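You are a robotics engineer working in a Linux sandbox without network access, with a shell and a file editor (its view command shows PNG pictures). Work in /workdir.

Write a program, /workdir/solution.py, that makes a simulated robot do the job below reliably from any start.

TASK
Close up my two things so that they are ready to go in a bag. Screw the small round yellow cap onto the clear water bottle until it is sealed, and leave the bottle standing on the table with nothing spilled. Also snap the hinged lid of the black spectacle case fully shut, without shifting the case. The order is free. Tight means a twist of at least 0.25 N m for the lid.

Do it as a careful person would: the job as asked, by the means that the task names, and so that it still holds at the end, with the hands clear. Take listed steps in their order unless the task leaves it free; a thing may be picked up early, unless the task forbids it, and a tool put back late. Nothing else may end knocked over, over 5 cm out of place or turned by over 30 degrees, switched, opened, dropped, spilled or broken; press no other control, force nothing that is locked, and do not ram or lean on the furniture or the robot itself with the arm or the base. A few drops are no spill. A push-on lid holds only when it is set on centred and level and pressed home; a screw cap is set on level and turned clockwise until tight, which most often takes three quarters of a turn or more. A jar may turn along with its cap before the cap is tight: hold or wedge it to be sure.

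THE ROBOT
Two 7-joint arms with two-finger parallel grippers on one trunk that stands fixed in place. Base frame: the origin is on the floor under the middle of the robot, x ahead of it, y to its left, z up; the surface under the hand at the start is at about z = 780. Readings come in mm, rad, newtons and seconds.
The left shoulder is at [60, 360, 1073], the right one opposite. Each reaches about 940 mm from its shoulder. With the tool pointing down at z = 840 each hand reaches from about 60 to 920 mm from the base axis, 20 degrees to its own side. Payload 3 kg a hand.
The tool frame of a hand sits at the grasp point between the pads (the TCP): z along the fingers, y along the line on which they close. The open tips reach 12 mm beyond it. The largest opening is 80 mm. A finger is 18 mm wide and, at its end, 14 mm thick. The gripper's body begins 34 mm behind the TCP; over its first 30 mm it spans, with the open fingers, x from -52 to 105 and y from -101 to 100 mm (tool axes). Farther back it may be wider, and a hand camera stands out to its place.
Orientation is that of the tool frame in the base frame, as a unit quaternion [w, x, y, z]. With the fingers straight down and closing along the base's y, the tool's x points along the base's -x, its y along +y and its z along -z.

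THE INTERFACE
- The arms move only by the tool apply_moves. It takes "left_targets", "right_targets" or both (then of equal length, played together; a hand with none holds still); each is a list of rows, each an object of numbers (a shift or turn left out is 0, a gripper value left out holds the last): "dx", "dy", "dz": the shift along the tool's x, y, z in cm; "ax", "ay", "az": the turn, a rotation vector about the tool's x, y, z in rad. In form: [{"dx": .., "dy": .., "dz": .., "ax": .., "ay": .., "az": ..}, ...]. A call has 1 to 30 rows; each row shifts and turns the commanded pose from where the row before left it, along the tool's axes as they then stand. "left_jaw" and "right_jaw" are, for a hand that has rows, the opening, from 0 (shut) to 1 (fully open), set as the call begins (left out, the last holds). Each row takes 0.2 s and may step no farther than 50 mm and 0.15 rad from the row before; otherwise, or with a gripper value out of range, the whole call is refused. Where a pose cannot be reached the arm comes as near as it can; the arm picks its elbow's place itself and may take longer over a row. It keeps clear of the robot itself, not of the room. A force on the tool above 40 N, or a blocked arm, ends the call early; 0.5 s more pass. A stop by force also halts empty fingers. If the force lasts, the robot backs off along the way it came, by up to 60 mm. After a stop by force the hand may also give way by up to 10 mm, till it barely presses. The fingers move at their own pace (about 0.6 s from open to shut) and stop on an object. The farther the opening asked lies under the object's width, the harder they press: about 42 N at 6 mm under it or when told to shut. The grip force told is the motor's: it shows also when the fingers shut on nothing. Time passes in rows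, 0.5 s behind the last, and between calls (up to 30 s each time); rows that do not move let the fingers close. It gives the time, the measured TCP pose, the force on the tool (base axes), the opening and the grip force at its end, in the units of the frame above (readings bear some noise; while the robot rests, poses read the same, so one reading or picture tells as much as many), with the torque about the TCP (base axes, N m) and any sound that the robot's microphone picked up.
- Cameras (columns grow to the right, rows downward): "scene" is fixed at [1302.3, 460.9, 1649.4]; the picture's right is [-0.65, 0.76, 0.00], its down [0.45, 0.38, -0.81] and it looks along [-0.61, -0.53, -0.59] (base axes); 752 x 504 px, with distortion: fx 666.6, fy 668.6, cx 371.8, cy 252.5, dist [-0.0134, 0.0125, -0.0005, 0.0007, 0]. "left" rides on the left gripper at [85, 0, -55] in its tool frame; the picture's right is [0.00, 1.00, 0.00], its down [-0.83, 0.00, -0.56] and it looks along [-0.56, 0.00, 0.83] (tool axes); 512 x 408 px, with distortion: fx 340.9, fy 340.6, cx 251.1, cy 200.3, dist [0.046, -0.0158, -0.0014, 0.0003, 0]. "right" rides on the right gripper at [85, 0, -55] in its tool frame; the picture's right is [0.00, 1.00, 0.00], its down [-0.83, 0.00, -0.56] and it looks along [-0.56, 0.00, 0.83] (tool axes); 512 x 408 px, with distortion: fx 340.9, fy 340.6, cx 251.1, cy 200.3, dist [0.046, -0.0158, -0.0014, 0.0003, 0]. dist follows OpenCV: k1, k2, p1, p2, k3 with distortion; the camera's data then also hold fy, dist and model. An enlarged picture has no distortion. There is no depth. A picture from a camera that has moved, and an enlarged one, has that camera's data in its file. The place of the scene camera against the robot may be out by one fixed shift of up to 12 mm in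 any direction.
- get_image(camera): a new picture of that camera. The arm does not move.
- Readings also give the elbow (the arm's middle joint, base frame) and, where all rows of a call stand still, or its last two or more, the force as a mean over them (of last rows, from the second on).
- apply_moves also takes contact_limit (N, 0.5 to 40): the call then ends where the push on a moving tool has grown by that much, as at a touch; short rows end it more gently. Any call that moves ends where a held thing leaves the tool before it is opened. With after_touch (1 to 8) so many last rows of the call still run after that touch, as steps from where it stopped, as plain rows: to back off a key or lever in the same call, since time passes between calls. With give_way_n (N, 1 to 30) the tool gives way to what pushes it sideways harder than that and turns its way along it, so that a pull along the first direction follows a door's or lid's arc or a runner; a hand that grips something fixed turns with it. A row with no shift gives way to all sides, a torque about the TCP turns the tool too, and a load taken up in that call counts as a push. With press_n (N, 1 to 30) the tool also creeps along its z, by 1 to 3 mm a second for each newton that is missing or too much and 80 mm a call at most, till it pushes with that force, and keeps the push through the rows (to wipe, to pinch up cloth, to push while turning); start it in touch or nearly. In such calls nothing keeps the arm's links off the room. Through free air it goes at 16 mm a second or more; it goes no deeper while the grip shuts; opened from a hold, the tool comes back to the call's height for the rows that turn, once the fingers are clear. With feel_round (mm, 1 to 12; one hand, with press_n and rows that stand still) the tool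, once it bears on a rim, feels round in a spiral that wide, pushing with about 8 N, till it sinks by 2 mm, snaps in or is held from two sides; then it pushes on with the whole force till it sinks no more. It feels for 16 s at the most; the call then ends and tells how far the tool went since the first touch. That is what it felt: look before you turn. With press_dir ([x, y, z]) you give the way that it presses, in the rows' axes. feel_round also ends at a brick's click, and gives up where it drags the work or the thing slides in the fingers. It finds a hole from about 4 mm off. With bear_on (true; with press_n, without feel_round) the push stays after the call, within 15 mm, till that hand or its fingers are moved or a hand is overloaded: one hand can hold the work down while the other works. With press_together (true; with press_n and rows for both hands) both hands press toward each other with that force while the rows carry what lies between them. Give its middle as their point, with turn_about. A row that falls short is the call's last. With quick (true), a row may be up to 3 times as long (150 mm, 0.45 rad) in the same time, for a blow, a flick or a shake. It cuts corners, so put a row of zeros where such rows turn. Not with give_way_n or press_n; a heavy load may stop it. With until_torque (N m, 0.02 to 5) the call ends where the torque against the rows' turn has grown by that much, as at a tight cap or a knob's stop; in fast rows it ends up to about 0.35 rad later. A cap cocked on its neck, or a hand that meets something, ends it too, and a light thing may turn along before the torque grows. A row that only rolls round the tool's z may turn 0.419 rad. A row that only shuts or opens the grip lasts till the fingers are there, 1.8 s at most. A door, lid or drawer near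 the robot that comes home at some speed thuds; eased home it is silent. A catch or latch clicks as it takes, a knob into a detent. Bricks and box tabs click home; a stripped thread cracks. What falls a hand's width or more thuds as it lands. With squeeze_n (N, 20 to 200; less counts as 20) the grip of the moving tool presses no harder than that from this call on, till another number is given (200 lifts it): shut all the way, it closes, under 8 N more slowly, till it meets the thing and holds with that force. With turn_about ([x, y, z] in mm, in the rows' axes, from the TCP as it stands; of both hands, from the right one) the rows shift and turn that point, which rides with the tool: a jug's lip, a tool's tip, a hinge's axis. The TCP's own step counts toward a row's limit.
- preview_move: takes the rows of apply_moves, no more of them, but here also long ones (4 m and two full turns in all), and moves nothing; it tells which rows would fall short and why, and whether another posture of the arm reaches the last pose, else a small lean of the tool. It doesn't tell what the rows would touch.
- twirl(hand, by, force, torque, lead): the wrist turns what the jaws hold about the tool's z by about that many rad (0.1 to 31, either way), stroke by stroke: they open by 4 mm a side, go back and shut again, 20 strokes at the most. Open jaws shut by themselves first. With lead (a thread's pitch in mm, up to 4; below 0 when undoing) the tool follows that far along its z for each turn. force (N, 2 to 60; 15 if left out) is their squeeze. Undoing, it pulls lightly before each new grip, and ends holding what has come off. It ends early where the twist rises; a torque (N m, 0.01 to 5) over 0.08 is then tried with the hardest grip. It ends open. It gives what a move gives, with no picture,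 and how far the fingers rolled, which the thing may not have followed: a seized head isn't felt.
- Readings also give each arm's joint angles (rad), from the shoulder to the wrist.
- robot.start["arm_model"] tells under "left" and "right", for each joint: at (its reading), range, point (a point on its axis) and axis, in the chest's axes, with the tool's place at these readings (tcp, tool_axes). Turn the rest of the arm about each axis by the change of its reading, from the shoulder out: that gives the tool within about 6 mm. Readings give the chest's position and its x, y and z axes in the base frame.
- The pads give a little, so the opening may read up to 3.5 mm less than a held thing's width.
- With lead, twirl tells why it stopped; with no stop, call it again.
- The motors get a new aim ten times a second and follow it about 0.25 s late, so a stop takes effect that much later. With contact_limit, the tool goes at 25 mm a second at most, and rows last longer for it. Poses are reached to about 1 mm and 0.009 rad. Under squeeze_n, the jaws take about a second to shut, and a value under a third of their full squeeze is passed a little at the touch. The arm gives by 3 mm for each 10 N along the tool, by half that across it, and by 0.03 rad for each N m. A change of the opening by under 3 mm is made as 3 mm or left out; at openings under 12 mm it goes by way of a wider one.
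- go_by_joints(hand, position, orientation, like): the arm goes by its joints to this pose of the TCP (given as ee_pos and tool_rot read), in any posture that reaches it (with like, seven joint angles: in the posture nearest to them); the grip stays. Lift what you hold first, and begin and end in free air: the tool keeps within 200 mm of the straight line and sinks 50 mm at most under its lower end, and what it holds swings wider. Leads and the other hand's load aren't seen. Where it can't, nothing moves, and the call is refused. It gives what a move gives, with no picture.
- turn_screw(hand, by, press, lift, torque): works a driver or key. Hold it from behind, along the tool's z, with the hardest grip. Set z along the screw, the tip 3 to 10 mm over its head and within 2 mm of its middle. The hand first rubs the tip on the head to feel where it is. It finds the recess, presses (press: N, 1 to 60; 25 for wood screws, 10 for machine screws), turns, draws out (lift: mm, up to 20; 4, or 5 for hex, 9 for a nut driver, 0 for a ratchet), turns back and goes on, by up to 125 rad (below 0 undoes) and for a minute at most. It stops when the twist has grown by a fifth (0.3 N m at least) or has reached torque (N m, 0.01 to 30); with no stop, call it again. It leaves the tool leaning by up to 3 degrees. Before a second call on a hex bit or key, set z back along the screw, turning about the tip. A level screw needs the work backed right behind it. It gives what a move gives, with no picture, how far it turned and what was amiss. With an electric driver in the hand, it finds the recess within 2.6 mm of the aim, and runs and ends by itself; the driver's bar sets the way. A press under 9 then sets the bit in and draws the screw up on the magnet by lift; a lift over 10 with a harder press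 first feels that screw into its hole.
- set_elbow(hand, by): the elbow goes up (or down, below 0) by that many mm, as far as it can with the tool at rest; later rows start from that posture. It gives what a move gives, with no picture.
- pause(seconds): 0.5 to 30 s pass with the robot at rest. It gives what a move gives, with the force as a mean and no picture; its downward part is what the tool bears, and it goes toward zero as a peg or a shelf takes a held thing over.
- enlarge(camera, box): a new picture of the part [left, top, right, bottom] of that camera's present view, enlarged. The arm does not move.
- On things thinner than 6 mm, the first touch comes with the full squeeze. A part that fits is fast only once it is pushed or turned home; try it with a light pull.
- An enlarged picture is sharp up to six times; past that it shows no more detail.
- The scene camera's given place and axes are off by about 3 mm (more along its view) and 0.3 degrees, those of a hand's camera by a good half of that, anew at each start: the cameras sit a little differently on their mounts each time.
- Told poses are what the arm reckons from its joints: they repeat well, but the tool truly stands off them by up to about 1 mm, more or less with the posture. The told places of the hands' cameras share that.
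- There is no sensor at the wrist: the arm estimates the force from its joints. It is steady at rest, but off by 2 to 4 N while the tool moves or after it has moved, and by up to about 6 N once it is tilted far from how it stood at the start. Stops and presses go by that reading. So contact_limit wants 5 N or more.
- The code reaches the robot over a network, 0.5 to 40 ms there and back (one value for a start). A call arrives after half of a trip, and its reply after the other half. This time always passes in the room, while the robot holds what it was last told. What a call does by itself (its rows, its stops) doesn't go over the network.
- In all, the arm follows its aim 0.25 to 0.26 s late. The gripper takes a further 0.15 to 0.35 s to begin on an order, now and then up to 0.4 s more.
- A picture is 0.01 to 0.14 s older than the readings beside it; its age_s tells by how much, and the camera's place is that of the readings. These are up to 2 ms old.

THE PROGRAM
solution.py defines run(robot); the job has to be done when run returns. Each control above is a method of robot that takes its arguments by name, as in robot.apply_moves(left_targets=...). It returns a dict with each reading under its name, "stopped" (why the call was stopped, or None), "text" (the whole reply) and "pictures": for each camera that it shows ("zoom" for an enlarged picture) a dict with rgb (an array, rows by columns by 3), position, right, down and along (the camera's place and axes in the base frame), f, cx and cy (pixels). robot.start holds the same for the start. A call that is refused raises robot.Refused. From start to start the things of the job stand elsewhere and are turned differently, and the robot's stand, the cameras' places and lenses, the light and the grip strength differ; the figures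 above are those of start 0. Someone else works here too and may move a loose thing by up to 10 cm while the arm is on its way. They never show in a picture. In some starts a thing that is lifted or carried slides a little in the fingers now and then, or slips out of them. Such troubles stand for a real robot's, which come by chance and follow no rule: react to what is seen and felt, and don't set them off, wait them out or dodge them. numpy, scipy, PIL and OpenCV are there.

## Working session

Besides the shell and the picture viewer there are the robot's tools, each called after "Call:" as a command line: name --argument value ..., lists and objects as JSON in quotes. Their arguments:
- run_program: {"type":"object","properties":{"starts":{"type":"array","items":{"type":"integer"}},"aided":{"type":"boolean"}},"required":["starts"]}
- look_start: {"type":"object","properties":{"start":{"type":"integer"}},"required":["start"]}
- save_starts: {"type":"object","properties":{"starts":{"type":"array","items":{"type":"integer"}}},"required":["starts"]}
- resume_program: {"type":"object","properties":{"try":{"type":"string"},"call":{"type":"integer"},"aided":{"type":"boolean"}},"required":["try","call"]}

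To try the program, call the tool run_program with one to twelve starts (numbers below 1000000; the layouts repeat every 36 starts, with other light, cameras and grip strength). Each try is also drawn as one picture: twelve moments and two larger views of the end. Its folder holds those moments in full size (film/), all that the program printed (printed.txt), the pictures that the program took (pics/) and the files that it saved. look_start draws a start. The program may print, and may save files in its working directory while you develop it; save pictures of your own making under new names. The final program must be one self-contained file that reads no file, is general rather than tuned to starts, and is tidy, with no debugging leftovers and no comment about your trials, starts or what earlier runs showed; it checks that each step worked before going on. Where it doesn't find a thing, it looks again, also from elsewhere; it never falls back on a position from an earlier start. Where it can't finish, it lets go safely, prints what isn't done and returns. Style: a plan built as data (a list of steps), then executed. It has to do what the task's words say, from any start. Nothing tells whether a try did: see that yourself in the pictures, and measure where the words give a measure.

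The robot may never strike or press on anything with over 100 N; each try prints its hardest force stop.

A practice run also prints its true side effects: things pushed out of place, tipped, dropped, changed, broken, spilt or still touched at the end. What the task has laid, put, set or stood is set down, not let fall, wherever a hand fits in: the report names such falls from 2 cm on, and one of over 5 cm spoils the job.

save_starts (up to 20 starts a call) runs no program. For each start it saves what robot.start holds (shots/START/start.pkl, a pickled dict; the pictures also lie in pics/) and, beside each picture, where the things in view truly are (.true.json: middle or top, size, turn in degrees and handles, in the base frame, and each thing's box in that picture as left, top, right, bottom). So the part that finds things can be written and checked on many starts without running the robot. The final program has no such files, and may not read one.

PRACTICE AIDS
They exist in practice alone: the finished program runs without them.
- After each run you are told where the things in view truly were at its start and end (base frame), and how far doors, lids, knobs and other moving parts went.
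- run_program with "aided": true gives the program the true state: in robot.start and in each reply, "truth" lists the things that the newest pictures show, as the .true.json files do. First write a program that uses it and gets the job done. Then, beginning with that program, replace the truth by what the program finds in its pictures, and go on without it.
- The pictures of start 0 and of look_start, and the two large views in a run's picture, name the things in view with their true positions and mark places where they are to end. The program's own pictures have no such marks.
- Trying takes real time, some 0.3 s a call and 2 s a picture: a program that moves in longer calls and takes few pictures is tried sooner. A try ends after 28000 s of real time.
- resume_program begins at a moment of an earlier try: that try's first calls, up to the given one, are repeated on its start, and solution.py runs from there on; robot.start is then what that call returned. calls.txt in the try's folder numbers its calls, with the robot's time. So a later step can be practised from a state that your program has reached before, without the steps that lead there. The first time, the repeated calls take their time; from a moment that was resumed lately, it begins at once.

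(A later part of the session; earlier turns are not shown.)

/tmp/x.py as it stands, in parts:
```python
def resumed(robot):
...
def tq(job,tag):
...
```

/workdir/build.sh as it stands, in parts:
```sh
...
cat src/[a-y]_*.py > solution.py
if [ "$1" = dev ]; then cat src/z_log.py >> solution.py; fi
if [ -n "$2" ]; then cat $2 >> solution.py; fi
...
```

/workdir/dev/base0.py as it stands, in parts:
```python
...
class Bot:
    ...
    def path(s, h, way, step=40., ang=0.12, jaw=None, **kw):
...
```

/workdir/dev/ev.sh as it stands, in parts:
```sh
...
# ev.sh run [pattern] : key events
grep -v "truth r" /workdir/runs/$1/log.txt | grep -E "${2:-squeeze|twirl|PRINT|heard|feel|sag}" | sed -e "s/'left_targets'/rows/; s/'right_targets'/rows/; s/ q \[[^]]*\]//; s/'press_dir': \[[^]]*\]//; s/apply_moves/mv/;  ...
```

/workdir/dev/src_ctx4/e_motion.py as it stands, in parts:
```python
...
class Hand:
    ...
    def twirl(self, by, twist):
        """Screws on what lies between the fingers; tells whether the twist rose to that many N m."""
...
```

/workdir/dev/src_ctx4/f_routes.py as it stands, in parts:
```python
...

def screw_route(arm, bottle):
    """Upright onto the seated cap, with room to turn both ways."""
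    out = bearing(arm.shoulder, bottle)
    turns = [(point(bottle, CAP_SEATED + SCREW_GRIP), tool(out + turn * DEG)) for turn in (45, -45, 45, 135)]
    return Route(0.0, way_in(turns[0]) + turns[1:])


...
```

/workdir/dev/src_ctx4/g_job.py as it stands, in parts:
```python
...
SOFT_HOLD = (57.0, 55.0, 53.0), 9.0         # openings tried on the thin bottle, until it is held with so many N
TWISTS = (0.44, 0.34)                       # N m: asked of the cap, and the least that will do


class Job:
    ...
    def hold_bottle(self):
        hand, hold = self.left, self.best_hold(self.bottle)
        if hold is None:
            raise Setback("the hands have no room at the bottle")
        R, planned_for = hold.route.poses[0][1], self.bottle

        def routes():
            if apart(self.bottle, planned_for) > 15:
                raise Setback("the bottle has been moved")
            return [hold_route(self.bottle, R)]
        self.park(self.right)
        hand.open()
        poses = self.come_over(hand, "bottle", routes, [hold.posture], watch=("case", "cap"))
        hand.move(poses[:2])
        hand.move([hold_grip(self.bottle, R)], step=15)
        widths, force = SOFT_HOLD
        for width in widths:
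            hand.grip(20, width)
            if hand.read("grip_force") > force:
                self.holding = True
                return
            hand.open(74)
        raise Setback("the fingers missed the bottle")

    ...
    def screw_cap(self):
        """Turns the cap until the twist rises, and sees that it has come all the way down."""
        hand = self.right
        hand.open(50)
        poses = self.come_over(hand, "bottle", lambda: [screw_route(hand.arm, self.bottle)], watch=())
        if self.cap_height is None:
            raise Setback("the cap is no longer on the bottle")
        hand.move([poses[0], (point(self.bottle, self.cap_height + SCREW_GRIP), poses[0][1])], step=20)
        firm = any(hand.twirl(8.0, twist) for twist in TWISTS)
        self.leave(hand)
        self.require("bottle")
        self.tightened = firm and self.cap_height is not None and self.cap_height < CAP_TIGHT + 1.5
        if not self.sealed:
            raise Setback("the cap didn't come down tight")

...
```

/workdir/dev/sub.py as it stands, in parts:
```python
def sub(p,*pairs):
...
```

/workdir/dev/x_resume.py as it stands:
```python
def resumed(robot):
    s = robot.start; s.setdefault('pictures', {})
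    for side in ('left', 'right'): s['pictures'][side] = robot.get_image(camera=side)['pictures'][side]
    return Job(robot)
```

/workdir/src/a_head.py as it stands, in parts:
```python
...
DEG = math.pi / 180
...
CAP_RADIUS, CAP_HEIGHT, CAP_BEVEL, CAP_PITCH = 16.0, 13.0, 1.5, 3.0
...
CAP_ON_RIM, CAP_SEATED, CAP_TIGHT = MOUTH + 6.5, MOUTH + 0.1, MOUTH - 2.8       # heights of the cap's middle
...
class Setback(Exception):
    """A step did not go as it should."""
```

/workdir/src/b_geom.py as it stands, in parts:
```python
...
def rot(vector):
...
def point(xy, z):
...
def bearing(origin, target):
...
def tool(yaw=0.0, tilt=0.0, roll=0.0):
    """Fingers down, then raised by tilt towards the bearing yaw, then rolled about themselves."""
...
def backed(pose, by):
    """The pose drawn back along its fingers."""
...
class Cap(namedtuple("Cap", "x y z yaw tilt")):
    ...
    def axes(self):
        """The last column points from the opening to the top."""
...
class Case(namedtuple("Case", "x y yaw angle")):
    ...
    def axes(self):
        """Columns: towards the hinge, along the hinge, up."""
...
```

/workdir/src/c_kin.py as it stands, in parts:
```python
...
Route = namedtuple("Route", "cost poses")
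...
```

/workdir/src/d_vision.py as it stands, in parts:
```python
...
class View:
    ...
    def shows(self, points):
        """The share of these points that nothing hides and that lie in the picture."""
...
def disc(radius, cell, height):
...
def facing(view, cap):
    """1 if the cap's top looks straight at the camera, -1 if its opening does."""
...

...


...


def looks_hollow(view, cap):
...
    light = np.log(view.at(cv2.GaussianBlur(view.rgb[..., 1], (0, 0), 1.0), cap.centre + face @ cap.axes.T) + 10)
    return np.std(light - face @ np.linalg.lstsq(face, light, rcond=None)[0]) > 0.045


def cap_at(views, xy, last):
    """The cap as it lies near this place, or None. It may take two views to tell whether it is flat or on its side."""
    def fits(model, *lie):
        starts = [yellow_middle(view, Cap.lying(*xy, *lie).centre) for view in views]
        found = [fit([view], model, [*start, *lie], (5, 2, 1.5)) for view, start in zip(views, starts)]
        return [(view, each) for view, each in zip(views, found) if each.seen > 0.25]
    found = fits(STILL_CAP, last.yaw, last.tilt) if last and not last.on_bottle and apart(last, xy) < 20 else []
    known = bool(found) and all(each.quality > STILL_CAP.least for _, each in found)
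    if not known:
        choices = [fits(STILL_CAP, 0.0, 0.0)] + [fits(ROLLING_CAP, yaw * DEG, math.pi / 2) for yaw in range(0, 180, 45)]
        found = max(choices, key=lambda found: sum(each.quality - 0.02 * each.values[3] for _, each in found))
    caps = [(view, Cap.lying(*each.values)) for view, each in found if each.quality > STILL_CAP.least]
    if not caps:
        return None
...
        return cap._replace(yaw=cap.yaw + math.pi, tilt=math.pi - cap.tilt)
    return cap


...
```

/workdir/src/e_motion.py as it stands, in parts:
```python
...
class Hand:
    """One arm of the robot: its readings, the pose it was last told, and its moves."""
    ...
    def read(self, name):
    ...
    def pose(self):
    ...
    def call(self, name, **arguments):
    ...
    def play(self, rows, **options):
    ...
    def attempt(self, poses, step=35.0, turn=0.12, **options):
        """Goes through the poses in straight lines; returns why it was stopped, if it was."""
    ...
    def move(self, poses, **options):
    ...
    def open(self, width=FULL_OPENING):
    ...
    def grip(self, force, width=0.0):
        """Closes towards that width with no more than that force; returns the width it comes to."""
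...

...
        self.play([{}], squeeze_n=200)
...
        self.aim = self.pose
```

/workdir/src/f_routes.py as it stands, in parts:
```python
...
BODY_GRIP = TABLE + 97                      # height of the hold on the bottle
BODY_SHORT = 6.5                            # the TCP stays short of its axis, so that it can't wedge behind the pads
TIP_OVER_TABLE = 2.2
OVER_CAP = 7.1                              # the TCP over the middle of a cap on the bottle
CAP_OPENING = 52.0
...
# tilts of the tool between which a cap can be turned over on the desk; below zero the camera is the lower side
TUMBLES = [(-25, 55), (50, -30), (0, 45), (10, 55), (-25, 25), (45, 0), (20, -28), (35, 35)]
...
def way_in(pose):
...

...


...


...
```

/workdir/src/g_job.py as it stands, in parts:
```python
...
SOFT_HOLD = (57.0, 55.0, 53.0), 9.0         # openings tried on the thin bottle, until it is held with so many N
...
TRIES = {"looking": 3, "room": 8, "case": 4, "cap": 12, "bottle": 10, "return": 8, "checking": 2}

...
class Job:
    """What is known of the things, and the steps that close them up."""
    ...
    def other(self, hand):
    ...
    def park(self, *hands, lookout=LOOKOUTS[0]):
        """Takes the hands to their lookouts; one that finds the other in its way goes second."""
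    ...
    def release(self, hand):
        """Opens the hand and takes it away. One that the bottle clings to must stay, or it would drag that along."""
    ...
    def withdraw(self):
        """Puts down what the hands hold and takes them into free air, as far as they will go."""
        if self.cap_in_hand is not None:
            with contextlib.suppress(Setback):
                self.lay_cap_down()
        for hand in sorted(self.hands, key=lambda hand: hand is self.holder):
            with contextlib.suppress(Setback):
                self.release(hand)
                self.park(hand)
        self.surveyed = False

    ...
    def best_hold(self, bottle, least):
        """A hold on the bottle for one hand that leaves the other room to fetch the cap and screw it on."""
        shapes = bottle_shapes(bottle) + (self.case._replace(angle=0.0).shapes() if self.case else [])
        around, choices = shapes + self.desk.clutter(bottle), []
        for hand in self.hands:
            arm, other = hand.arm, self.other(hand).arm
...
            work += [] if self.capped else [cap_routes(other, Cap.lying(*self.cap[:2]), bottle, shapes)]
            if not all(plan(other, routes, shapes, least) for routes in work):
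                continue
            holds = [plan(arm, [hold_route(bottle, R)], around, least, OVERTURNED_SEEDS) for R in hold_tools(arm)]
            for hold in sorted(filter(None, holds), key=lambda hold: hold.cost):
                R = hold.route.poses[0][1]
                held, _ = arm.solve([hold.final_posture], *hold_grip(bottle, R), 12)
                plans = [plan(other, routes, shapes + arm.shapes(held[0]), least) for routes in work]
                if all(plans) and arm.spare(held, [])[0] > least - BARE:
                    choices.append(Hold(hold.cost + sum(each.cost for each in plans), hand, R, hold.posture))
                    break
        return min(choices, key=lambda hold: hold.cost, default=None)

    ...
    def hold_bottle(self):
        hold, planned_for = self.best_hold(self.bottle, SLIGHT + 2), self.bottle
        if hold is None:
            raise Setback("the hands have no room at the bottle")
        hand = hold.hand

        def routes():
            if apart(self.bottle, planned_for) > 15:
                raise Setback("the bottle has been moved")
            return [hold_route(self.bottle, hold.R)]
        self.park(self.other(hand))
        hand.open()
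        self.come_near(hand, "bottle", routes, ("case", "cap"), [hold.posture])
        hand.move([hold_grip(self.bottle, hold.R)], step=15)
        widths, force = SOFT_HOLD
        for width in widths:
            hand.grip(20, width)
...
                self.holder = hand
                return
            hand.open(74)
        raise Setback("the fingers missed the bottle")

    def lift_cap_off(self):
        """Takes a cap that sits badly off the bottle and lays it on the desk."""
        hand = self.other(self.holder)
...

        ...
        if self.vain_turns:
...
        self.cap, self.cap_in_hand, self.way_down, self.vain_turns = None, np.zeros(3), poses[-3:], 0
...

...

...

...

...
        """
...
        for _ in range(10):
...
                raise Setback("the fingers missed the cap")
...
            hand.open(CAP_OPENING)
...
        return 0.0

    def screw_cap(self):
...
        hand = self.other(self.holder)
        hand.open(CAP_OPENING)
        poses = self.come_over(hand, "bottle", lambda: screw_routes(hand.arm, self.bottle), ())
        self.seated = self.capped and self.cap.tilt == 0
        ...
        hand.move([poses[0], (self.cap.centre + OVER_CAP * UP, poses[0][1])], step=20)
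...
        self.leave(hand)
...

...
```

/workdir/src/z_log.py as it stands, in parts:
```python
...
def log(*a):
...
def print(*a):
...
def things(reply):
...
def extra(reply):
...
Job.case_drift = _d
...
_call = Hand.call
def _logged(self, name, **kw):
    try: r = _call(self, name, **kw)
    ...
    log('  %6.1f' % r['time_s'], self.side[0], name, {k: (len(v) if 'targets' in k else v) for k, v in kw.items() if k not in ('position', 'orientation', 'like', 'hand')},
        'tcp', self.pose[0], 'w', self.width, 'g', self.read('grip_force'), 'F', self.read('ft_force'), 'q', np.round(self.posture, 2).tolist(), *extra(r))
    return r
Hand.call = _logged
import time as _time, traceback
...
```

Call:
resume_program --try "047_start1015" --call 171 --aided true

```text
start 1015: the program ran to its end; ended at 219 s after 47 calls; force stops 0; side effects: water is still touched; water/cap is still touched; picture: runs/048_start1015/film.png
truly, at the start (base frame, mm): water bottle middle [790.0, 130.0, 886.0], turned -178.0 degrees; spectacle case lid middle [865.0, 261.0, 848.0], turned to 100.0 degrees (shut 0.0, open 100.0)
truly, at the end (base frame, mm): water bottle middle [727.0, -136.0, 887.0], turned 175.0 degrees; spectacle case lid middle [790.0, 260.0, 817.0], turned to -0.0 degrees (shut 0.0, open 100.0); lid middle [726.0, -137.0, 990.0], turned -3.0 degrees; kitchen scale tare button middle [944.0, -375.0, 799.0], slid to -0.0 (shut 0.0, open 2.0); kitchen scale middle [1030.0, -320.0, 789.0], turned -90.0 degrees; spectacle case middle [790.0, 260.0, 790.0], turned -91.0 degrees
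truly, parts that move: spectacle case lid turns from 0 (shut) to 100 (open) degrees: 100 at the start, -0 to 100 on the way, -0 at the end; poetry book cover turns from 0 (shut) to 180 (open) degrees: -0 at the start, -0 to -0 on the way, -0 at the end; left table drawer slides from 0 (shut) to 330 (open) mm: 0 at the start, 0 to 0 on the way, 0 at the end; middle table drawer slides from 0 (shut) to 330 (open) mm: 0 at the start, 0 to 0 on the way, 0 at the end; kitchen scale tare button slides from 0 (shut) to 2 (open) mm: -0 at the start, -0 to -0 on the way, -0 at the end
start tz -0.060 Lz 0.72 Fz [-0.4 -1.3 -0.8] roll -0.780 w 51.7 59.5 9.1 [726.0, -137.0] -178.0 993.0 -99.0
['fingers rolled: 5.009', 'strokes: 5', 'stopped: it turns too hard, or the strokes slip, at about 0.41 N m'] 202.5
tw tz -0.020 Lz 0.75 Fz [-0.9 -1.2 -0.1] roll -0.951 w 47.7 58.7 7.1 [725.0, -137.0] 166.0 990.0 -17.0
free -0.3 tz -0.040 Lz 0.74 Fz [0.4 0.1 0.4] roll -1.237 w 47.7 58.7 6.2 [725.0, -137.0] 166.0 990.0 -17.0
free 0.1 tz 0.020 Lz 0.76 Fz [ 0.7 -1.   0.5] roll -1.140 w 47.7 58.7 6.9 [725.0, -137.0] 166.0 990.0 -17.0
grip tz -0.010 Lz 0.73 Fz [ 0.4 -1.2  0.5] roll -1.140 w 30.4 58.7 6.4 [725.0, -137.0] 166.0 990.0 -17.0
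+0 tz 0.220 Lz 0.52 Fz [ 0.3 -2.1 -0.3] roll -1.115 w 30.4 58.7 6.5 [725.0, -137.0] 165.0 990.0 -18.0
+1 tz 0.440 Lz 0.42 Fz [ 0.1 -2.1 -0.5] roll -1.079 w 30.6 58.9 7.1 [725.0, -137.0] 162.0 990.0 -20.0
+2 tz 0.370 Lz 0.38 Fz [-0.1 -1.6  0.5] roll -1.035 w 30.6 59.1 7.8 [725.0, -137.0] 160.0 990.0 -23.0
+3 tz 0.450 Lz 0.36 Fz [ 0.7 -0.9 -0.1] roll -1.005 w 30.6 59.1 7.8 [725.0, -137.0] 159.0 990.0 -24.0
+4 tz 0.430 Lz 0.37 Fz [ 1.1 -0.6  0.2] roll -0.965 w 30.4 59.5 8.6 [726.0, -137.0] 158.0 990.0 -26.0
+5 tz 0.520 Lz 0.34 Fz [ 2.5 -0.9 -0.9] roll -0.930 w 30.4 59.7 9.6 [726.0, -137.0] 157.0 990.0 -28.0
-0 tz 0.050 Lz 0.66 Fz [ 2.6 -0.8 -0.4] roll -0.949 w 30.4 59.5 10.1 [726.0, -137.0] 157.0 990.0 -27.0
-1 tz -0.200 Lz 0.90 Fz [ 1.7 -0.2  0.8] roll -0.984 w 30.4 59.3 8.8 [726.0, -136.0] 159.0 990.0 -25.0
-2 tz -0.070 Lz 0.87 Fz [-0.5 -0.6  0.1] roll -1.026 w 30.4 59.1 7.6 [726.0, -136.0] 162.0 990.0 -23.0
-3 tz -0.190 Lz 0.86 Fz [ 1.4 -1.1  1. ] roll -1.065 w 30.4 58.7 6.6 [726.0, -136.0] 164.0 990.0 -20.0
-4 tz -0.320 Lz 1.02 Fz [ 2.1 -2.9 -0.6] roll -1.096 w 30.4 58.7 6.9 [726.0, -136.0] 166.0 990.0 -18.0
-5 tz -0.340 Lz 1.09 Fz [-0.8 -0.4 -1.2] roll -1.134 w 30.4 58.9 6.9 [726.0, -136.0] 168.0 990.0 -16.0
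-6 tz -0.490 Lz 1.13 Fz [1.2 0.  0.1] roll -1.175 w 30.4 59.1 8.2 [726.0, -136.0] 170.0 990.0 -14.0
-7 tz -0.430 Lz 1.13 Fz [ 0.5 -0.5  0. ] roll -1.208 w 30.4 59.3 8.6 [726.0, -136.0] 172.0 990.0 -12.0
-8 tz -0.480 Lz 1.17 Fz [ 0.5 -0.1 -1.5] roll -1.246 w 30.4 59.5 8.8 [727.0, -136.0] 175.0 990.0 -9.0
-9 tz -0.320 Lz 1.17 Fz [ 2.5 -0.2 -0.5] roll -1.285 w 30.4 59.5 9.4 [727.0, -136.0] 175.0 990.0 -7.0
-10 tz -0.350 Lz 1.08 Fz [ 2.6  0.6 -1. ] roll -1.318 w 30.4 59.5 9.4 [727.0, -136.0] 175.0 990.0 -5.0
-11 tz -0.290 Lz 1.02 Fz [ 1.2 -1.7  0. ] roll -1.358 w 30.4 59.5 9.1 [727.0, -136.0] 175.0 990.0 -3.0
```

```bash
cd /workdir
cat dev/sub.py; cat dev/x_press.py; python - <<'E'
import sys; sys.path.insert(0,'dev')
from sub import sub
sub('src/d_vision.py',
('''def looks_hollow(view, cap):
    """Whether the face that the cap turns to the camera is unevenly lit, as its inside is and its top isn't."""
    face = disc(11.5, 0.5, math.copysign(CAP_HEIGHT / 2, facing(view, cap)))
''','''def near_face(view, cap):
    """Points on the face that the cap turns to the camera, in the cap's axes."""
    return disc(11.5, 0.5, math.copysign(CAP_HEIGHT / 2, facing(view, cap)))


def shows_face(view, cap):
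    """How squarely the view shows that face; 0 if a part of it is hidden."""
    return abs(facing(view, cap)) * (view.shows(cap.centre + 1.2 * near_face(view, cap) @ cap.axes.T) > 0.995)


def looks_hollow(view, cap):
    """Whether that face is unevenly lit, as the cap's inside is and its top isn't."""
    face = near_face(view, cap)
'''),
('''    caps_by_face = sorted(caps, key=lambda pair: abs(facing(*pair)))
    cap = caps[0][1]._replace(yaw=caps_by_face[0][1].yaw)
    view, faced = caps_by_face[-1]
    if (not known or abs(facing(view, faced)) > 0.4) and looks_hollow(view, faced) == (facing(view, cap) > 0):
''','''    cap = caps[0][1]._replace(yaw=min(caps, key=lambda pair: abs(facing(*pair)))[1].yaw)
    view, faced = max(caps, key=lambda pair: shows_face(*pair))
    if shows_face(view, faced) > 0.4 * known and looks_hollow(view, faced) == (facing(view, cap) > 0):
'''))
sub('src/e_motion.py',
('''    def twirl(self, by, **options):
        """Screws what lies between the fingers on or off; tells whether the twist rose to the torque asked for."""
        self.play([{}], squeeze_n=200)
        reply = self.call("twirl", hand=self.side, by=by, force=20, lead=math.copysign(CAP_PITCH, by), **options)
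        self.aim = self.pose
        return "torque asked for" in reply["text"]
''','''    def unscrew(self, by):
        """Undoes the cap that lies between the fingers."""
        self.play([{}], squeeze_n=200)
        self.call("twirl", hand=self.side, by=-by, force=20, lead=-CAP_PITCH)
        self.aim = self.pose
'''))
sub('src/f_routes.py',
('BODY_SHORT = 8.5 ','BODY_SHORT = 6.5 '),
('''CAP_OPENING = 52.0
''','''CAP_OPENING = 52.0
STROKE = 1.3                                # how far the cap is turned in one grip
'''),
('''def screw_route(arm, bottle):
    """Upright onto the seated cap, with room to turn both ways."""
    out = bearing(arm.shoulder, bottle)
    turns = [(point(bottle, CAP_SEATED + OVER_CAP), tool(out + arm.inward * turn * DEG)) for turn in (45, -45, 45, 135)]
    return Route(0.0, way_in(turns[0]) + turns[1:])
''','''def screwed(pose, angle):
    """The pose turned clockwise about its fingers, and down with the cap's thread."""
    return backed(pose, -CAP_PITCH * angle / (2 * math.pi))[0], pose[1] @ rot([0, 0, angle])


def screw_routes(arm, bottle):
    """Upright onto the seated cap, and round by one stroke."""
    out = bearing(arm.shoulder, bottle) + arm.inward * 45 * DEG + STROKE / 2
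    grips = [(point(bottle, CAP_SEATED + OVER_CAP), tool(out + turn * DEG)) for turn in (0, -45, 45)]
    return [Route(rank / 4, [*way_in(grip), screwed(grip, STROKE + 0.3)]) for rank, grip in enumerate(grips)]
'''))
sub('src/g_job.py',
('''TWISTS = (0.44, 0.34)                       # N m: asked of the cap, and the least that will do
''','''# N m: the twist at which the cap has met its seat, the least that will do, and the one aimed at
TWIST_MET, TWIST_ENOUGH, TWIST_AIM = 0.07, 0.30, 0.36
'''),
('work = [[screw_route(other, bottle)]]','work = [screw_routes(other, bottle)]'),
('''        for hand in sorted(self.hands, key=lambda hand: hand is self.holder):
            with contextlib.suppress(Setback):
                self.release(hand)
''','''        for hand in sorted(self.hands, key=lambda hand: hand is self.holder):
            with contextlib.suppress(Setback):
                self.release(hand)
                self.park(hand)
'''),
('''            if hand.read("grip_force") > force:''','''            if hand.read("grip_force") > force + 3 * (self.vain_turns > 0):'''),
('hand.twirl(-10.0)','hand.unscrew(10.0)'),
('''    def screw_cap(self):
        """Turns the cap until the twist rises, and sees that it has come all the way down."""
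''','''    def twist(self, hand):
        """The twist between this hand and the one that holds the bottle, as the mean of both wrists' readings."""
        hand.play([{}] * 4)
        return (hand.read("torque")[2] - self.holder.read("torque")[2]) / 2

    def wind_cap(self, hand):
        """Turns the cap in strokes, and from its seat on in steps too small to wrest the bottle from its hold.

        Returns the twist that was reached.
        """
        start, at_rest = hand.aim, self.twist(hand)
        for _ in range(10):
            if abs(hand.grip(60) - 2 * CAP_RADIUS) > 4.5:
                raise Setback("the fingers missed the cap")
            resisted = hand.attempt([screwed(hand.aim, STROKE)], turn=0.06, until_torque=0.14)
            twists = [self.twist(hand) - at_rest] if resisted else [0.0]
            while TWIST_MET < twists[-1] < TWIST_AIM and len(twists) < 12:
                hand.attempt([screwed(hand.aim, 0.025)])
                twists.append(self.twist(hand) - at_rest)
            if twists[-1] > TWIST_MET:
                hand.attempt([screwed(hand.aim, -0.04)])
            hand.open(CAP_OPENING)
            if twists[-1] > TWIST_MET:
                return max(twists)
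            hand.move([(point(start[0], hand.aim[0][2]), start[1])], turn=0.15)
        return 0.0

    def screw_cap(self):
        """Turns the cap until it is tight, and sees that it has come all the way down."""
'''),
('lambda: [screw_route(hand.arm, self.bottle)]','lambda: screw_routes(hand.arm, self.bottle)'),
('firm = any(hand.twirl(8.0, torque=twist) for twist in TWISTS)','firm = self.wind_cap(hand) > TWIST_ENOUGH'),
)
sub('src/z_log.py',
('''_call = Hand.call
''','''_twist = Job.twist
def _t(self, hand):
    r = _twist(self, hand); log('     twist %.3f' % r, hand.read('torque')[2], self.holder.read('torque')[2], self.holder.width, self.holder.read('grip_force')); return r
Job.twist = _t
_wind = Job.wind_cap
def _w(self, hand):
    r = _wind(self, hand); log('     wound %.2f' % r); return r
Job.wind_cap = _w
_call = Hand.call
'''))
E
cat > dev/x_wind.py <<'E'
def tq(job,tag):
    L,R=job.hands; r=job.eyes.robot.get_image(camera='right'); T=things(r); b,c=T.get('water bottle'),T.get('lid')
    print(tag,'tz %.3f'%R.read('torque')[2],'Lz %.2f'%L.read('torque')[2],'w',R.width,L.width,L.read('grip_force'),b['centre'][:2],b['yaw'],c['centre'][2],c['yaw'])
def run(robot):
    job=resumed(robot); L,R=job.hands; job.holder=L; tq(job,'start')
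    print(job.wind_cap(R)); tq(job,'end')
E
cat dev/x_resume.py dev/x_wind.py > /tmp/x.py; ./build.sh dev /tmp/x.py
```

```text
def sub(p,*pairs):
    s=open(p).read()
    for a,b in pairs:
        assert a in s,(p,a)
        s=s.replace(a,b)
    open(p,'w').write(s)
def run(robot):
    job=resumed(robot); L,R=job.hands; job.require('case'); c0=job.case; print(np.array(c0))
    L.open(0)
    poses = job.come_near(L, "case", lambda: press_routes(L.arm, job.case), (), case=False)
    L.move(poses[2:3], step=15); o=[]
    for p in poses[3:]:
        L.attempt([p], step=8); r=job.eyes.robot.get_image(camera='left'); T=things(r); lid=T.get('spectacle case lid'); c=T.get('spectacle case')
        f=fit([job.eyes.develop(L,r['pictures']['left'])],CASE,Case(*(c['centre'][:2] if c else c0[:2]),0,lid['now']*DEG),(5,2))
        print('tip',(L.pose[0]+12*L.pose[1][:,2])[::2],c and (c['centre'],c['tilt']),lid['centre'][::2],lid['now'],'| fit',f.values/[1,1,DEG,DEG],'%.2f %.2f'%(f.quality,f.seen))
```

Call:
resume_program --try "047_start1015" --call 171 --aided true

```text
start 1015: the program ran to its end; ended at 243 s after 54 calls; force stops 0; side effects: water is still touched; picture: runs/049_start1015/film.png
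truly, at the start (base frame, mm): water bottle middle [790.0, 130.0, 886.0], turned -178.0 degrees; spectacle case lid middle [865.0, 261.0, 848.0], turned to 100.0 degrees (shut 0.0, open 100.0)
truly, at the end (base frame, mm): water bottle middle [727.0, -136.0, 887.0], turned -178.0 degrees; spectacle case lid middle [790.0, 260.0, 817.0], turned to -0.0 degrees (shut 0.0, open 100.0); lid middle [727.0, -136.0, 990.0], turned 14.0 degrees; kitchen scale tare button middle [944.0, -375.0, 799.0], slid to -0.0 (shut 0.0, open 2.0); kitchen scale middle [1030.0, -320.0, 789.0], turned -90.0 degrees; spectacle case middle [790.0, 260.0, 790.0], turned -91.0 degrees
truly, parts that move: spectacle case lid turns from 0 (shut) to 100 (open) degrees: 100 at the start, -0 to 100 on the way, -0 at the end; kitchen scale tare button slides from 0 (shut) to 2 (open) mm: -0 at the start, -0 to -0 on the way, -0 at the end
start tz -0.060 Lz 0.72 w 51.7 59.5 9.1 [726.0, -137.0] -178.0 993.0 -99.0
0.0
end tz -0.010 Lz 0.73 w 52.4 59.7 9.7 [727.0, -136.0] -178.0 990.0 14.0
```

```bash
cd /workdir; d=$(ls -d runs/*_start1015 | tail -1); echo $d; sed -e 's/ q \[[^]]*\]//' -e 's/right_targets/rt/' $d/log.txt | cut -c1-200
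```

```text
runs/049_start1015
PRINT start tz -0.060 Lz 0.72 w 51.7 59.5 9.1 [726.0, -137.0] -178.0 993.0 -99.0
   167.7 r apply_moves {'rt': 4} tcp [ 727.2 -136.1 1000.5] w 51.7 g 0.0 F [-0.7 -1.2 -0.4]
     twist -0.405 -0.07 0.74 59.5 9.6
   169.3 r apply_moves {'rt': 1, 'right_jaw': 0.0, 'squeeze_n': 60} tcp [ 727.  -136.  1000.6] w 30.8 g 33.4 F [ 0.9 -1.1  0.6]
   171.8 r apply_moves {'rt': 22, 'until_torque': 0.14} tcp [ 727.  -136.3 1000. ] w 30.8 g 32.6 F [ 0.9 -0.5 -1.2] stopped in row 7 (right hand): the torque grew by the amount asked; the commanded po
   173.1 r apply_moves {'rt': 4} tcp [ 727.  -136.3 1000. ] w 30.8 g 33.2 F [ 0.8 -0.5 -1.4]
     twist -0.355 0.07 0.78 59.5 10.0
   174.2 r apply_moves {'rt': 1, 'right_jaw': 0.65} tcp [ 727.1 -136.3 1000. ] w 51.7 g 0.1 F [ 1.1 -0.8 -1.2]
   175.4 r apply_moves {'rt': 3} tcp [ 727.1 -135.9 1000.1] w 51.7 g 0.0 F [ 1.9 -2.4  0.8]
   177.0 r apply_moves {'rt': 1, 'right_jaw': 0.0, 'squeeze_n': 60} tcp [ 727.  -135.9 1000. ] w 30.6 g 32.2 F [ 1.7 -2.2  0.1]
   178.6 r apply_moves {'rt': 22, 'until_torque': 0.14} tcp [ 727.  -136.1 1000. ] w 30.6 g 33.2 F [ 0.9 -1.3  0.3] stopped in row 5 (right hand): the torque grew by the amount asked; the commanded po
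   179.9 r apply_moves {'rt': 4} tcp [ 727.  -136.1 1000. ] w 30.6 g 33.2 F [ 0.8 -1.2  0.3]
     twist -0.390 0.0 0.78 59.7 9.0
   181.0 r apply_moves {'rt': 1, 'right_jaw': 0.65} tcp [ 727.  -136.1 1000. ] w 52.4 g 0.0 F [ 0.9 -1.4  0.4]
   181.9 r apply_moves {'rt': 2} tcp [ 727.  -135.9 1000.1] w 52.4 g 0.0 F [ 0.5 -0.4  0.4]
   183.1 r apply_moves {'rt': 1, 'right_jaw': 0.0, 'squeeze_n': 60} tcp [ 727.  -135.9 1000.1] w 30.8 g 32.8 F [ 0.3 -0.6 -0.2]
   184.2 r apply_moves {'rt': 22, 'until_torque': 0.14} tcp [ 727.1 -136.  1000. ] w 30.8 g 32.8 F [ 0.8 -0.9  0.9] stopped in row 3 (right hand): the torque grew by the amount asked; the commanded po
   185.5 r apply_moves {'rt': 4} tcp [ 727.1 -136.  1000. ] w 30.8 g 32.6 F [ 0.8 -0.7  0.8]
     twist -0.375 0.02 0.77 59.5 9.2
   186.7 r apply_moves {'rt': 1, 'right_jaw': 0.65} tcp [ 727.1 -136.  1000. ] w 51.7 g 0.0 F [ 1.3 -1.1  0.8]
   187.4 r apply_moves {'rt': 1} tcp [ 727.1 -135.8 1000.1] w 51.7 g 0.0 F [ 1.  -1.7  1.5]
   189.0 r apply_moves {'rt': 1, 'right_jaw': 0.0, 'squeeze_n': 60} tcp [ 727.1 -135.9 1000. ] w 30.6 g 33.3 F [ 0.1 -1.2  1.3]
   192.2 r apply_moves {'rt': 22, 'until_torque': 0.14} tcp [ 727.3 -136.   999.6] w 30.6 g 32.9 F [-0.8 -2.9  0.7] stopped in row 12 (right hand): the torque grew by the amount asked; the commanded p
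   193.5 r apply_moves {'rt': 4} tcp [ 727.3 -136.1  999.6] w 30.6 g 32.8 F [-0.5 -2.6  0.4]
     twist -0.360 0.02 0.74 59.5 9.2
   194.6 r apply_moves {'rt': 1, 'right_jaw': 0.65} tcp [ 727.3 -136.1  999.7] w 52.4 g 0.0 F [-0.5 -2.6  0.3]
   196.1 r apply_moves {'rt': 4} tcp [ 727.5 -136.5  999.7] w 52.4 g 0.0 F [ 0.9  0.3 -0.1]
   197.7 r apply_moves {'rt': 1, 'right_jaw': 0.0, 'squeeze_n': 60} tcp [ 727.3 -136.3  999.8] w 30.6 g 33.3 F [ 0.   0.5 -0.1]
   202.6 r apply_moves {'rt': 22, 'until_torque': 0.14} tcp [ 727.2 -136.   999.1] w 30.6 g 32.9 F [ 0.1 -2.6  0.9]
   203.7 r apply_moves {'rt': 1, 'right_jaw': 0.65} tcp [ 727.4 -135.8 1000.2] w 51.7 g 0.0 F [-1.  -0.1  0.2]
   206.2 r apply_moves {'rt': 9} tcp [ 727.4 -136.   999.7] w 51.7 g 0.0 F [ 0.4 -1.9  0.6]
   208.0 r apply_moves {'rt': 1, 'right_jaw': 0.0, 'squeeze_n': 60} tcp [ 727.3 -135.8  999.7] w 30.6 g 32.9 F [-0.3 -1.3  0.6]
   209.1 r apply_moves {'rt': 22, 'until_torque': 0.14} tcp [ 727.3 -136.1  999.6] w 30.6 g 33.1 F [0.6 0.2 0. ] stopped in row 3 (right hand): the torque grew by the amount asked; the commanded pose 
   210.4 r apply_moves {'rt': 4} tcp [ 727.3 -136.   999.6] w 30.6 g 32.6 F [ 0.5  0.3 -0.1]
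     twist -0.435 -0.09 0.78 59.5 9.1
   211.5 r apply_moves {'rt': 1, 'right_jaw': 0.65} tcp [ 727.3 -136.1  999.7] w 52.4 g 0.0 F [ 0.7 -0.2 -0.1]
   212.2 r apply_moves {'rt': 1} tcp [ 727.1 -135.5  999.8] w 52.4 g 0.1 F [ 0.3 -0.5  0.6]
   213.9 r apply_moves {'rt': 1, 'right_jaw': 0.0, 'squeeze_n': 60} tcp [ 727.2 -136.   999.7] w 30.6 g 32.8 F [ 0.  -0.4  0.4]
   216.5 r apply_moves {'rt': 22, 'until_torque': 0.14} tcp [ 727.2 -136.3  999.4] w 30.6 g 33.3 F [ 0.4 -1.2  0.3] stopped in row 9 (right hand): the torque grew by the amount asked; the commanded po
   217.8 r apply_moves {'rt': 4} tcp [ 727.2 -136.3  999.4] w 30.6 g 33.0 F [ 0.9 -1.   0.1]
     twist -0.385 0.01 0.78 59.7 9.1
   218.9 r apply_moves {'rt': 1, 'right_jaw': 0.65} tcp [ 727.2 -136.3  999.5] w 51.7 g 0.1 F [ 0.7 -0.7  0.1]
   220.1 r apply_moves {'rt': 3} tcp [ 727.2 -136.2  999.8] w 51.7 g 0.1 F [ 1.3 -1.5  0. ]
   221.7 r apply_moves {'rt': 1, 'right_jaw': 0.0, 'squeeze_n': 60} tcp [ 727.2 -136.2  999.8] w 30.6 g 33.2 F [ 0.7 -1.  -1. ]
   223.3 r apply_moves {'rt': 22, 'until_torque': 0.14} tcp [ 727.2 -136.4  999.6] w 30.6 g 33.5 F [-0.2  0.   0.2] stopped in row 6 (right hand): the torque grew by the amount asked; the commanded po
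   224.6 r apply_moves {'rt': 4} tcp [ 727.2 -136.4  999.6] w 30.6 g 33.1 F [-0.1 -0.1  0.4]
     twist -0.435 -0.09 0.78 59.5 9.4
   225.8 r apply_moves {'rt': 1, 'right_jaw': 0.65} tcp [ 727.2 -136.4  999.7] w 51.5 g 0.1 F [-0.2 -0.2  0.3]
   226.7 r apply_moves {'rt': 2} tcp [ 727.  -135.9  999.9] w 51.5 g 0.1 F [-0.1 -1.  -0.6]
   228.3 r apply_moves {'rt': 1, 'right_jaw': 0.0, 'squeeze_n': 60} tcp [ 727.  -135.8  999.9] w 30.6 g 33.3 F [-0.2 -1.1 -0.7]
   229.5 r apply_moves {'rt': 22, 'until_torque': 0.14} tcp [ 727.1 -136.   999.8] w 30.6 g 33.0 F [ 0.   0.  -0.7] stopped in row 4 (right hand): the torque grew by the amount asked; the commanded po
   230.9 r apply_moves {'rt': 4} tcp [ 727.1 -136.   999.8] w 30.6 g 33.3 F [ 0.2  0.1 -0.8]
     twist -0.355 0.06 0.77 59.5 9.4
   231.8 r apply_moves {'rt': 1, 'right_jaw': 0.65} tcp [ 727.1 -136.   999.9] w 51.7 g 0.0 F [ 0.2 -0.1 -0.9]
   232.5 r apply_moves {'rt': 1} tcp [ 726.9 -136.5 1000. ] w 51.7 g 0.1 F [-0.8 -1.7  0.7]
   234.1 r apply_moves {'rt': 1, 'right_jaw': 0.0, 'squeeze_n': 60} tcp [ 726.9 -135.9 1000. ] w 30.6 g 33.0 F [1.4 0.  1.2]
   238.8 r apply_moves {'rt': 22, 'until_torque': 0.14} tcp [ 727.  -136.1  999.4] w 30.6 g 32.6 F [-0.1 -0.6  0.8] stopped in row 15 (right hand): the torque grew by the amount asked; the commanded p
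   240.1 r apply_moves {'rt': 4} tcp [ 727.1 -136.2  999.4] w 30.6 g 32.8 F [ 0.1 -0.3  0.9]
     twist -0.455 -0.11 0.8 59.5 9.2
   241.2 r apply_moves {'rt': 1, 'right_jaw': 0.65} tcp [ 727.1 -136.2  999.5] w 52.4 g 0.1 F [ 0.2 -0.5  0.6]
   242.9 r apply_moves {'rt': 6} tcp [ 727.2 -135.9  999.8] w 52.4 g 0.1 F [ 0.6 -0.2 -1.3]
     wound 0.00
PRINT 0.0
PRINT end tz -0.010 Lz 0.73 w 52.4 59.7 9.7 [727.0, -136.0] -178.0 990.0 14.0
```

```bash
cd /workdir
python - <<'E'
import sys,re; sys.path.insert(0,'dev')
from sub import sub
s=open('src/g_job.py').read()
a=s.index('    def twist(self, hand):'); b=s.index('    def screw_cap(self):')
s=s[:a]+'''    def twist(self, readings):
        """The clockwise twist that the hand on the bottle bears, as the mean of so many readings."""
        return -np.mean([self.holder.call("pause", seconds=0.5)[f"{self.holder.side}_torque"][2] for _ in range(readings)])

    def wind_cap(self, hand):
        """Turns the cap step by step, and from its seat on so gently that the bottle isn't wrested from its hold.

        Returns the twist that was reached.
        """
        start, at_rest = hand.aim, self.twist(4)

        def meets_seat():
            hand.move([screwed(hand.aim, STROKE / 9)], turn=0.15)
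            return -self.holder.read("torque")[2] - at_rest > TWIST_MET and self.twist(2) - at_rest > TWIST_MET
        for _ in range(8):
            if abs(hand.grip(60) - 2 * CAP_RADIUS) > 4.5:
                raise Setback("the fingers missed the cap")
            if any(meets_seat() for _ in range(9)):
                break
            hand.open(CAP_OPENING)
            hand.move([(point(start[0], hand.aim[0][2]), start[1])], turn=0.15)
        else:
            return 0.0
        twists = [self.twist(2) - at_rest]
        while twists[-1] < TWIST_AIM and len(twists) < 10:
            hand.move([screwed(hand.aim, 0.03)])
            twists.append(self.twist(2) - at_rest)
        hand.move([screwed(hand.aim, -0.04)])
        hand.open(CAP_OPENING)
        return max(twists)

'''+s[b:]
open('src/g_job.py','w').write(s)
sub('src/g_job.py',('0.07, 0.30, 0.36','0.10, 0.30, 0.36'))
sub('src/z_log.py',("""def _t(self, hand):
    r = _twist(self, hand); log('     twist %.3f' % r, hand.read""","""def _t(self, n):
    hand = self.other(self.holder); r = _twist(self, n); log('     twist %.3f' % r, hand.read"""),
("*extra(r))\n    return r\nHand","'Tz', r['left_torque'][2], r['right_torque'][2], *extra(r))\n    return r\nHand"))
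E
cat dev/x_resume.py dev/x_wind.py > /tmp/x.py; ./build.sh dev /tmp/x.py
```

```text
(no output)
```

Call:
resume_program --try "047_start1015" --call 171 --aided true

```text
start 1015: the program ran to its end; ended at 240 s after 81 calls; force stops 0; side effects: water is still touched; picture: runs/050_start1015/film.png
truly, at the start (base frame, mm): water bottle middle [790.0, 130.0, 886.0], turned -178.0 degrees; spectacle case lid middle [865.0, 261.0, 848.0], turned to 100.0 degrees (shut 0.0, open 100.0)
truly, at the end (base frame, mm): water bottle middle [727.0, -136.0, 887.0], turned 176.0 degrees; spectacle case lid middle [790.0, 260.0, 817.0], turned to -0.0 degrees (shut 0.0, open 100.0); lid middle [727.0, -136.0, 990.0], turned 0.0 degrees; kitchen scale tare button middle [944.0, -375.0, 799.0], slid to -0.0 (shut 0.0, open 2.0); kitchen scale middle [1030.0, -320.0, 789.0], turned -90.0 degrees; spectacle case middle [790.0, 260.0, 790.0], turned -91.0 degrees
truly, parts that move: spectacle case lid turns from 0 (shut) to 100 (open) degrees: 100 at the start, -0 to 100 on the way, -0 at the end; kitchen scale tare button slides from 0 (shut) to 2 (open) mm: -0 at the start, -0 to -0 on the way, -0 at the end
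start tz -0.060 Lz 0.72 w 51.7 59.5 9.1 [726.0, -137.0] -178.0 993.0 -99.0
0.26
end tz 0.030 Lz 0.56 w 52.4 59.5 8.8 [727.0, -136.0] 176.0 990.0 0.0
```

```bash
cd /workdir; d=$(ls -d runs/*_start1015 | tail -1); echo $d; cat > dev/tz.py <<'E'
import sys,re
o=[]
for l in open(sys.argv[1]+'/log.txt'):
    m=re.search(r' Tz (\S+) (\S+)',l)
    if 'STEP screw' in l: o=[]
    if 'STEP let go' in l: break
    if 'twist ' in l or 'wound' in l: o.append('\n'+l.strip()+'\n')
    elif m: o.append(('p' if 'pause' in l else 'J' if 'jaw' in l else '')+m.group(1)+'/'+m.group(2))
print(*o)
E
python dev/tz.py $d
```

```text
runs/050_start1015
p0.74/-0.06 p0.74/-0.07 p0.73/-0.06 p0.73/-0.07 
twist -0.735 -0.07 0.73 59.5 9.9
 J0.76/-0.06 0.78/-0.01 0.74/0.13 0.78/0.05 0.74/-0.03 0.72/0.13 0.71/0.05 0.72/0.01 0.69/0.02 0.67/0.1 J0.69/0.18 0.75/-0.05 J0.73/0.02 0.71/0.05 0.71/0.1 0.75/-0.08 0.75/0.01 0.75/-0.05 0.75/-0.03 0.75/0.03 0.72/-0.03 0.71/-0.09 J0.72/-0.11 0.7/-0.11 J0.75/-0.15 0.7/0.2 0.75/0.01 0.74/0.03 0.76/-0.05 0.74/0.02 0.76/0.12 0.69/0.1 0.7/0.04 0.71/-0.1 J0.75/-0.09 0.7/0.11 J0.72/0.03 0.71/-0.02 0.71/-0.03 0.61/0.19 p0.61/0.16 p0.61/0.16 
twist -0.610 0.16 0.61 59.7 9.4
 p0.62/0.16 p0.61/0.16 
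twist -0.615 0.16 0.61 59.5 9.6
 0.55/0.17 p0.55/0.18 p0.56/0.19 
twist -0.555 0.19 0.56 59.5 9.3
 0.54/0.19 p0.55/0.19 p0.55/0.19 
twist -0.550 0.19 0.55 59.5 9.5
 0.53/0.3 p0.53/0.3 p0.51/0.3 
twist -0.520 0.3 0.51 59.5 9.0
 0.46/0.21 p0.47/0.22 p0.48/0.22 
twist -0.475 0.22 0.48 59.7 9.6
 0.48/0.21 p0.48/0.19 p0.47/0.2 
twist -0.475 0.2 0.47 59.7 9.5
 0.48/0.22 p0.48/0.2 p0.48/0.21 
twist -0.480 0.21 0.48 59.7 9.2
 0.48/0.22 p0.47/0.2 p0.49/0.17 
twist -0.480 0.17 0.49 59.7 9.1
 0.47/0.16 p0.49/0.13 p0.5/0.12 
twist -0.495 0.12 0.5 59.5 9.0
 0.46/0.32 p0.5/0.29 p0.49/0.28 
twist -0.495 0.28 0.49 59.5 9.4
 0.75/-0.17 J0.56/0.03 
wound 0.26
```

```bash
cd /workdir
grep -rh "heard" runs/*/log.txt | sed 's/.*heard/heard/' | cut -c1-60 | sort | uniq -c | sort -rn | head; grep -l -i "crack\|dent\|crunch" runs/*/*.txt | head -20; for d in runs/02[3-7]_start*; do echo $d; grep -i "jaw" $d/log.txt | sed -e 's/ q \[[^]]*\]//' | cut -c1-190 | head -14; done
```

```text
     34 heard: click
      6 heard: crack
      1 heard: thud, thud
      1 heard: click | stops so far: 3, the hardest at 55 N
runs/022_start1/log.txt
runs/025_start1/log.txt
runs/026_start1/log.txt
runs/023_start7
runs/024_start7
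runs/025_start1
    86.7 l apply_moves {'left_targets': 1, 'left_jaw': 0.85} tcp [690.5  41.3 877.2] w 68.1 F [ 2.8  1.7 -1.2]
    91.1 l apply_moves {'left_targets': 1, 'left_jaw': 0.8} tcp [690.5  41.1 877.4] w 64.1 F [ 2.9  1.5 -0.7]
    95.8 l apply_moves {'left_targets': 1, 'left_jaw': 0.7625} tcp [690.4  41.5 877.4] w 61.5 F [ 2.5  1.8 -0.9]
   100.5 l apply_moves {'left_targets': 1, 'left_jaw': 0.725} tcp [690.3  41.1 877.3] w 59.4 F [ 2.6  2.2 -0.8]
   104.9 l apply_moves {'left_targets': 1, 'left_jaw': 0.875} tcp [690.3  41.2 877.2] w 70.5 F [ 2.7  2.7 -0.9]
   105.8 l apply_moves {'left_targets': 1, 'left_jaw': 0.74375} tcp [690.2  40.9 877.4] w 60.9 F [ 2.2  2.1 -0.2]
   110.4 l apply_moves {'left_targets': 1, 'left_jaw': 0.875} tcp [690.6  41.8 877.3] w 69.9 F [ 3.   2.1 -1.3]
   111.7 l apply_moves {'left_targets': 1, 'left_jaw': 0, 'squeeze_n': 20} tcp [690.5  41.5 877.6] w 58.9 F [ 3.7  2.5 -1.8]
   116.3 l apply_moves {'left_targets': 1, 'left_jaw': 0.875} tcp [690.4  41.8 877.6] w 70.2 F [ 3.4  2.1 -1.8]
   117.7 l apply_moves {'left_targets': 1, 'left_jaw': 0, 'squeeze_n': 25} tcp [690.5  42.  878.2] w 53.6 F [ 3.5  2.6 -1.3]
runs/026_start1
    87.6 l apply_moves {'left_targets': 1, 'left_jaw': 0.8} tcp [690.8  41.2 860.7] w 64.1 F [ 3.7 -0.5 -2.3]
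    90.4 l apply_moves {'left_targets': 1, 'left_jaw': 0.7625} tcp [690.9  42.  860.9] w 55.4 F [ 3.3  0.  -2. ] stopped in row 1 (left hand): the held thing left the tool; the commanded pos
    92.9 l apply_moves {'left_targets': 1, 'left_jaw': 0.725} tcp [690.9  41.9 860.9] w 58.0 F [ 3.6  0.6 -2.3]
    95.5 l apply_moves {'left_targets': 1, 'left_jaw': 0.95} tcp [690.9  41.9 860.9] w 76.0 F [ 3.6  0.6 -2.4]
    97.7 l apply_moves {'left_targets': 1, 'left_jaw': 0.8} tcp [690.4  41.9 905.7] w 64.1 F [ 3.1  1.1 -3.2]
   100.4 l apply_moves {'left_targets': 1, 'left_jaw': 0.7625} tcp [690.2  41.7 904.8] w 61.2 F [ 3.3  2.  -2.4]
   103.1 l apply_moves {'left_targets': 1, 'left_jaw': 0.725} tcp [690.3  41.7 905. ] w 58.3 F [ 3.1  2.  -2.5]
   105.7 l apply_moves {'left_targets': 1, 'left_jaw': 0.95} tcp [690.3  41.7 905. ] w 76.3 F [ 3.3  1.9 -2.3]
   107.3 l apply_moves {'left_targets': 1, 'left_jaw': 0.775} tcp [690.2  42.1 919.9] w 62.3 F [ 4.2  2.4 -2.3]
   110.0 l apply_moves {'left_targets': 1, 'left_jaw': 0.7375} tcp [690.3  41.9 919.9] w 60.6 F [ 4.6  1.6 -2.3]
   112.8 l apply_moves {'left_targets': 1, 'left_jaw': 0.7} tcp [690.4  41.8 920.2] w 56.8 F [ 3.6  1.8 -2. ]
   115.4 l apply_moves {'left_targets': 1, 'left_jaw': 0.95} tcp [690.4  41.8 920.2] w 75.7 F [ 3.9  2.  -2.3]
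   117.0 l apply_moves {'left_targets': 1, 'left_jaw': 0.6875} tcp [690.3  41.6 935.1] w 54.8 F [ 5.2  1.8 -1. ]
   119.7 l apply_moves {'left_targets': 1, 'left_jaw': 0.65} tcp [690.3  41.6 935.1] w 51.9 F [ 5.1  1.9 -1.1]
runs/027_start1
    87.5 l apply_moves {'left_targets': 1, 'left_jaw': 0.75} tcp [690.2  41.1 877.5] w 60.3 F [ 3.4  2.  -1.4]
    94.6 l apply_moves {'left_targets': 1, 'left_jaw': 0.95} tcp [690.2  41.1 877.4] w 76.3 F [ 3.2  2.6 -1.5]
    96.1 l apply_moves {'left_targets': 1, 'left_jaw': 0.7375} tcp [690.2  41.3 877.6] w 60.0 F [ 2.4  1.1 -1. ]
   103.3 l apply_moves {'left_targets': 1, 'left_jaw': 0.95} tcp [690.3  41.6 877.5] w 76.0 F [ 2.8  2.8 -1.3]
   104.8 l apply_moves {'left_targets': 1, 'left_jaw': 0.725} tcp [690.2  41.6 877.7] w 60.0 F [ 2.8  3.5 -0.8]
   111.9 l apply_moves {'left_targets': 1, 'left_jaw': 0.95} tcp [690.1  41.5 877.6] w 76.0 F [ 2.9  2.8 -1.3]
   113.4 l apply_moves {'left_targets': 1, 'left_jaw': 0.7125} tcp [690.6  41.6 877.7] w 58.9 F [ 3.   3.3 -1. ]
   120.6 l apply_moves {'left_targets': 1, 'left_jaw': 0.95} tcp [690.5  41.5 877.7] w 76.0 F [ 3.1  2.8 -1.4]
   122.1 l apply_moves {'left_targets': 1, 'left_jaw': 0.7} tcp [690.5  41.6 877.9] w 58.3 F [ 3.2  3.2 -1.3]
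   129.2 l apply_moves {'left_targets': 1, 'left_jaw': 0.95} tcp [690.5  41.5 877.8] w 76.3 F [ 3.3  2.8 -1.6]
```

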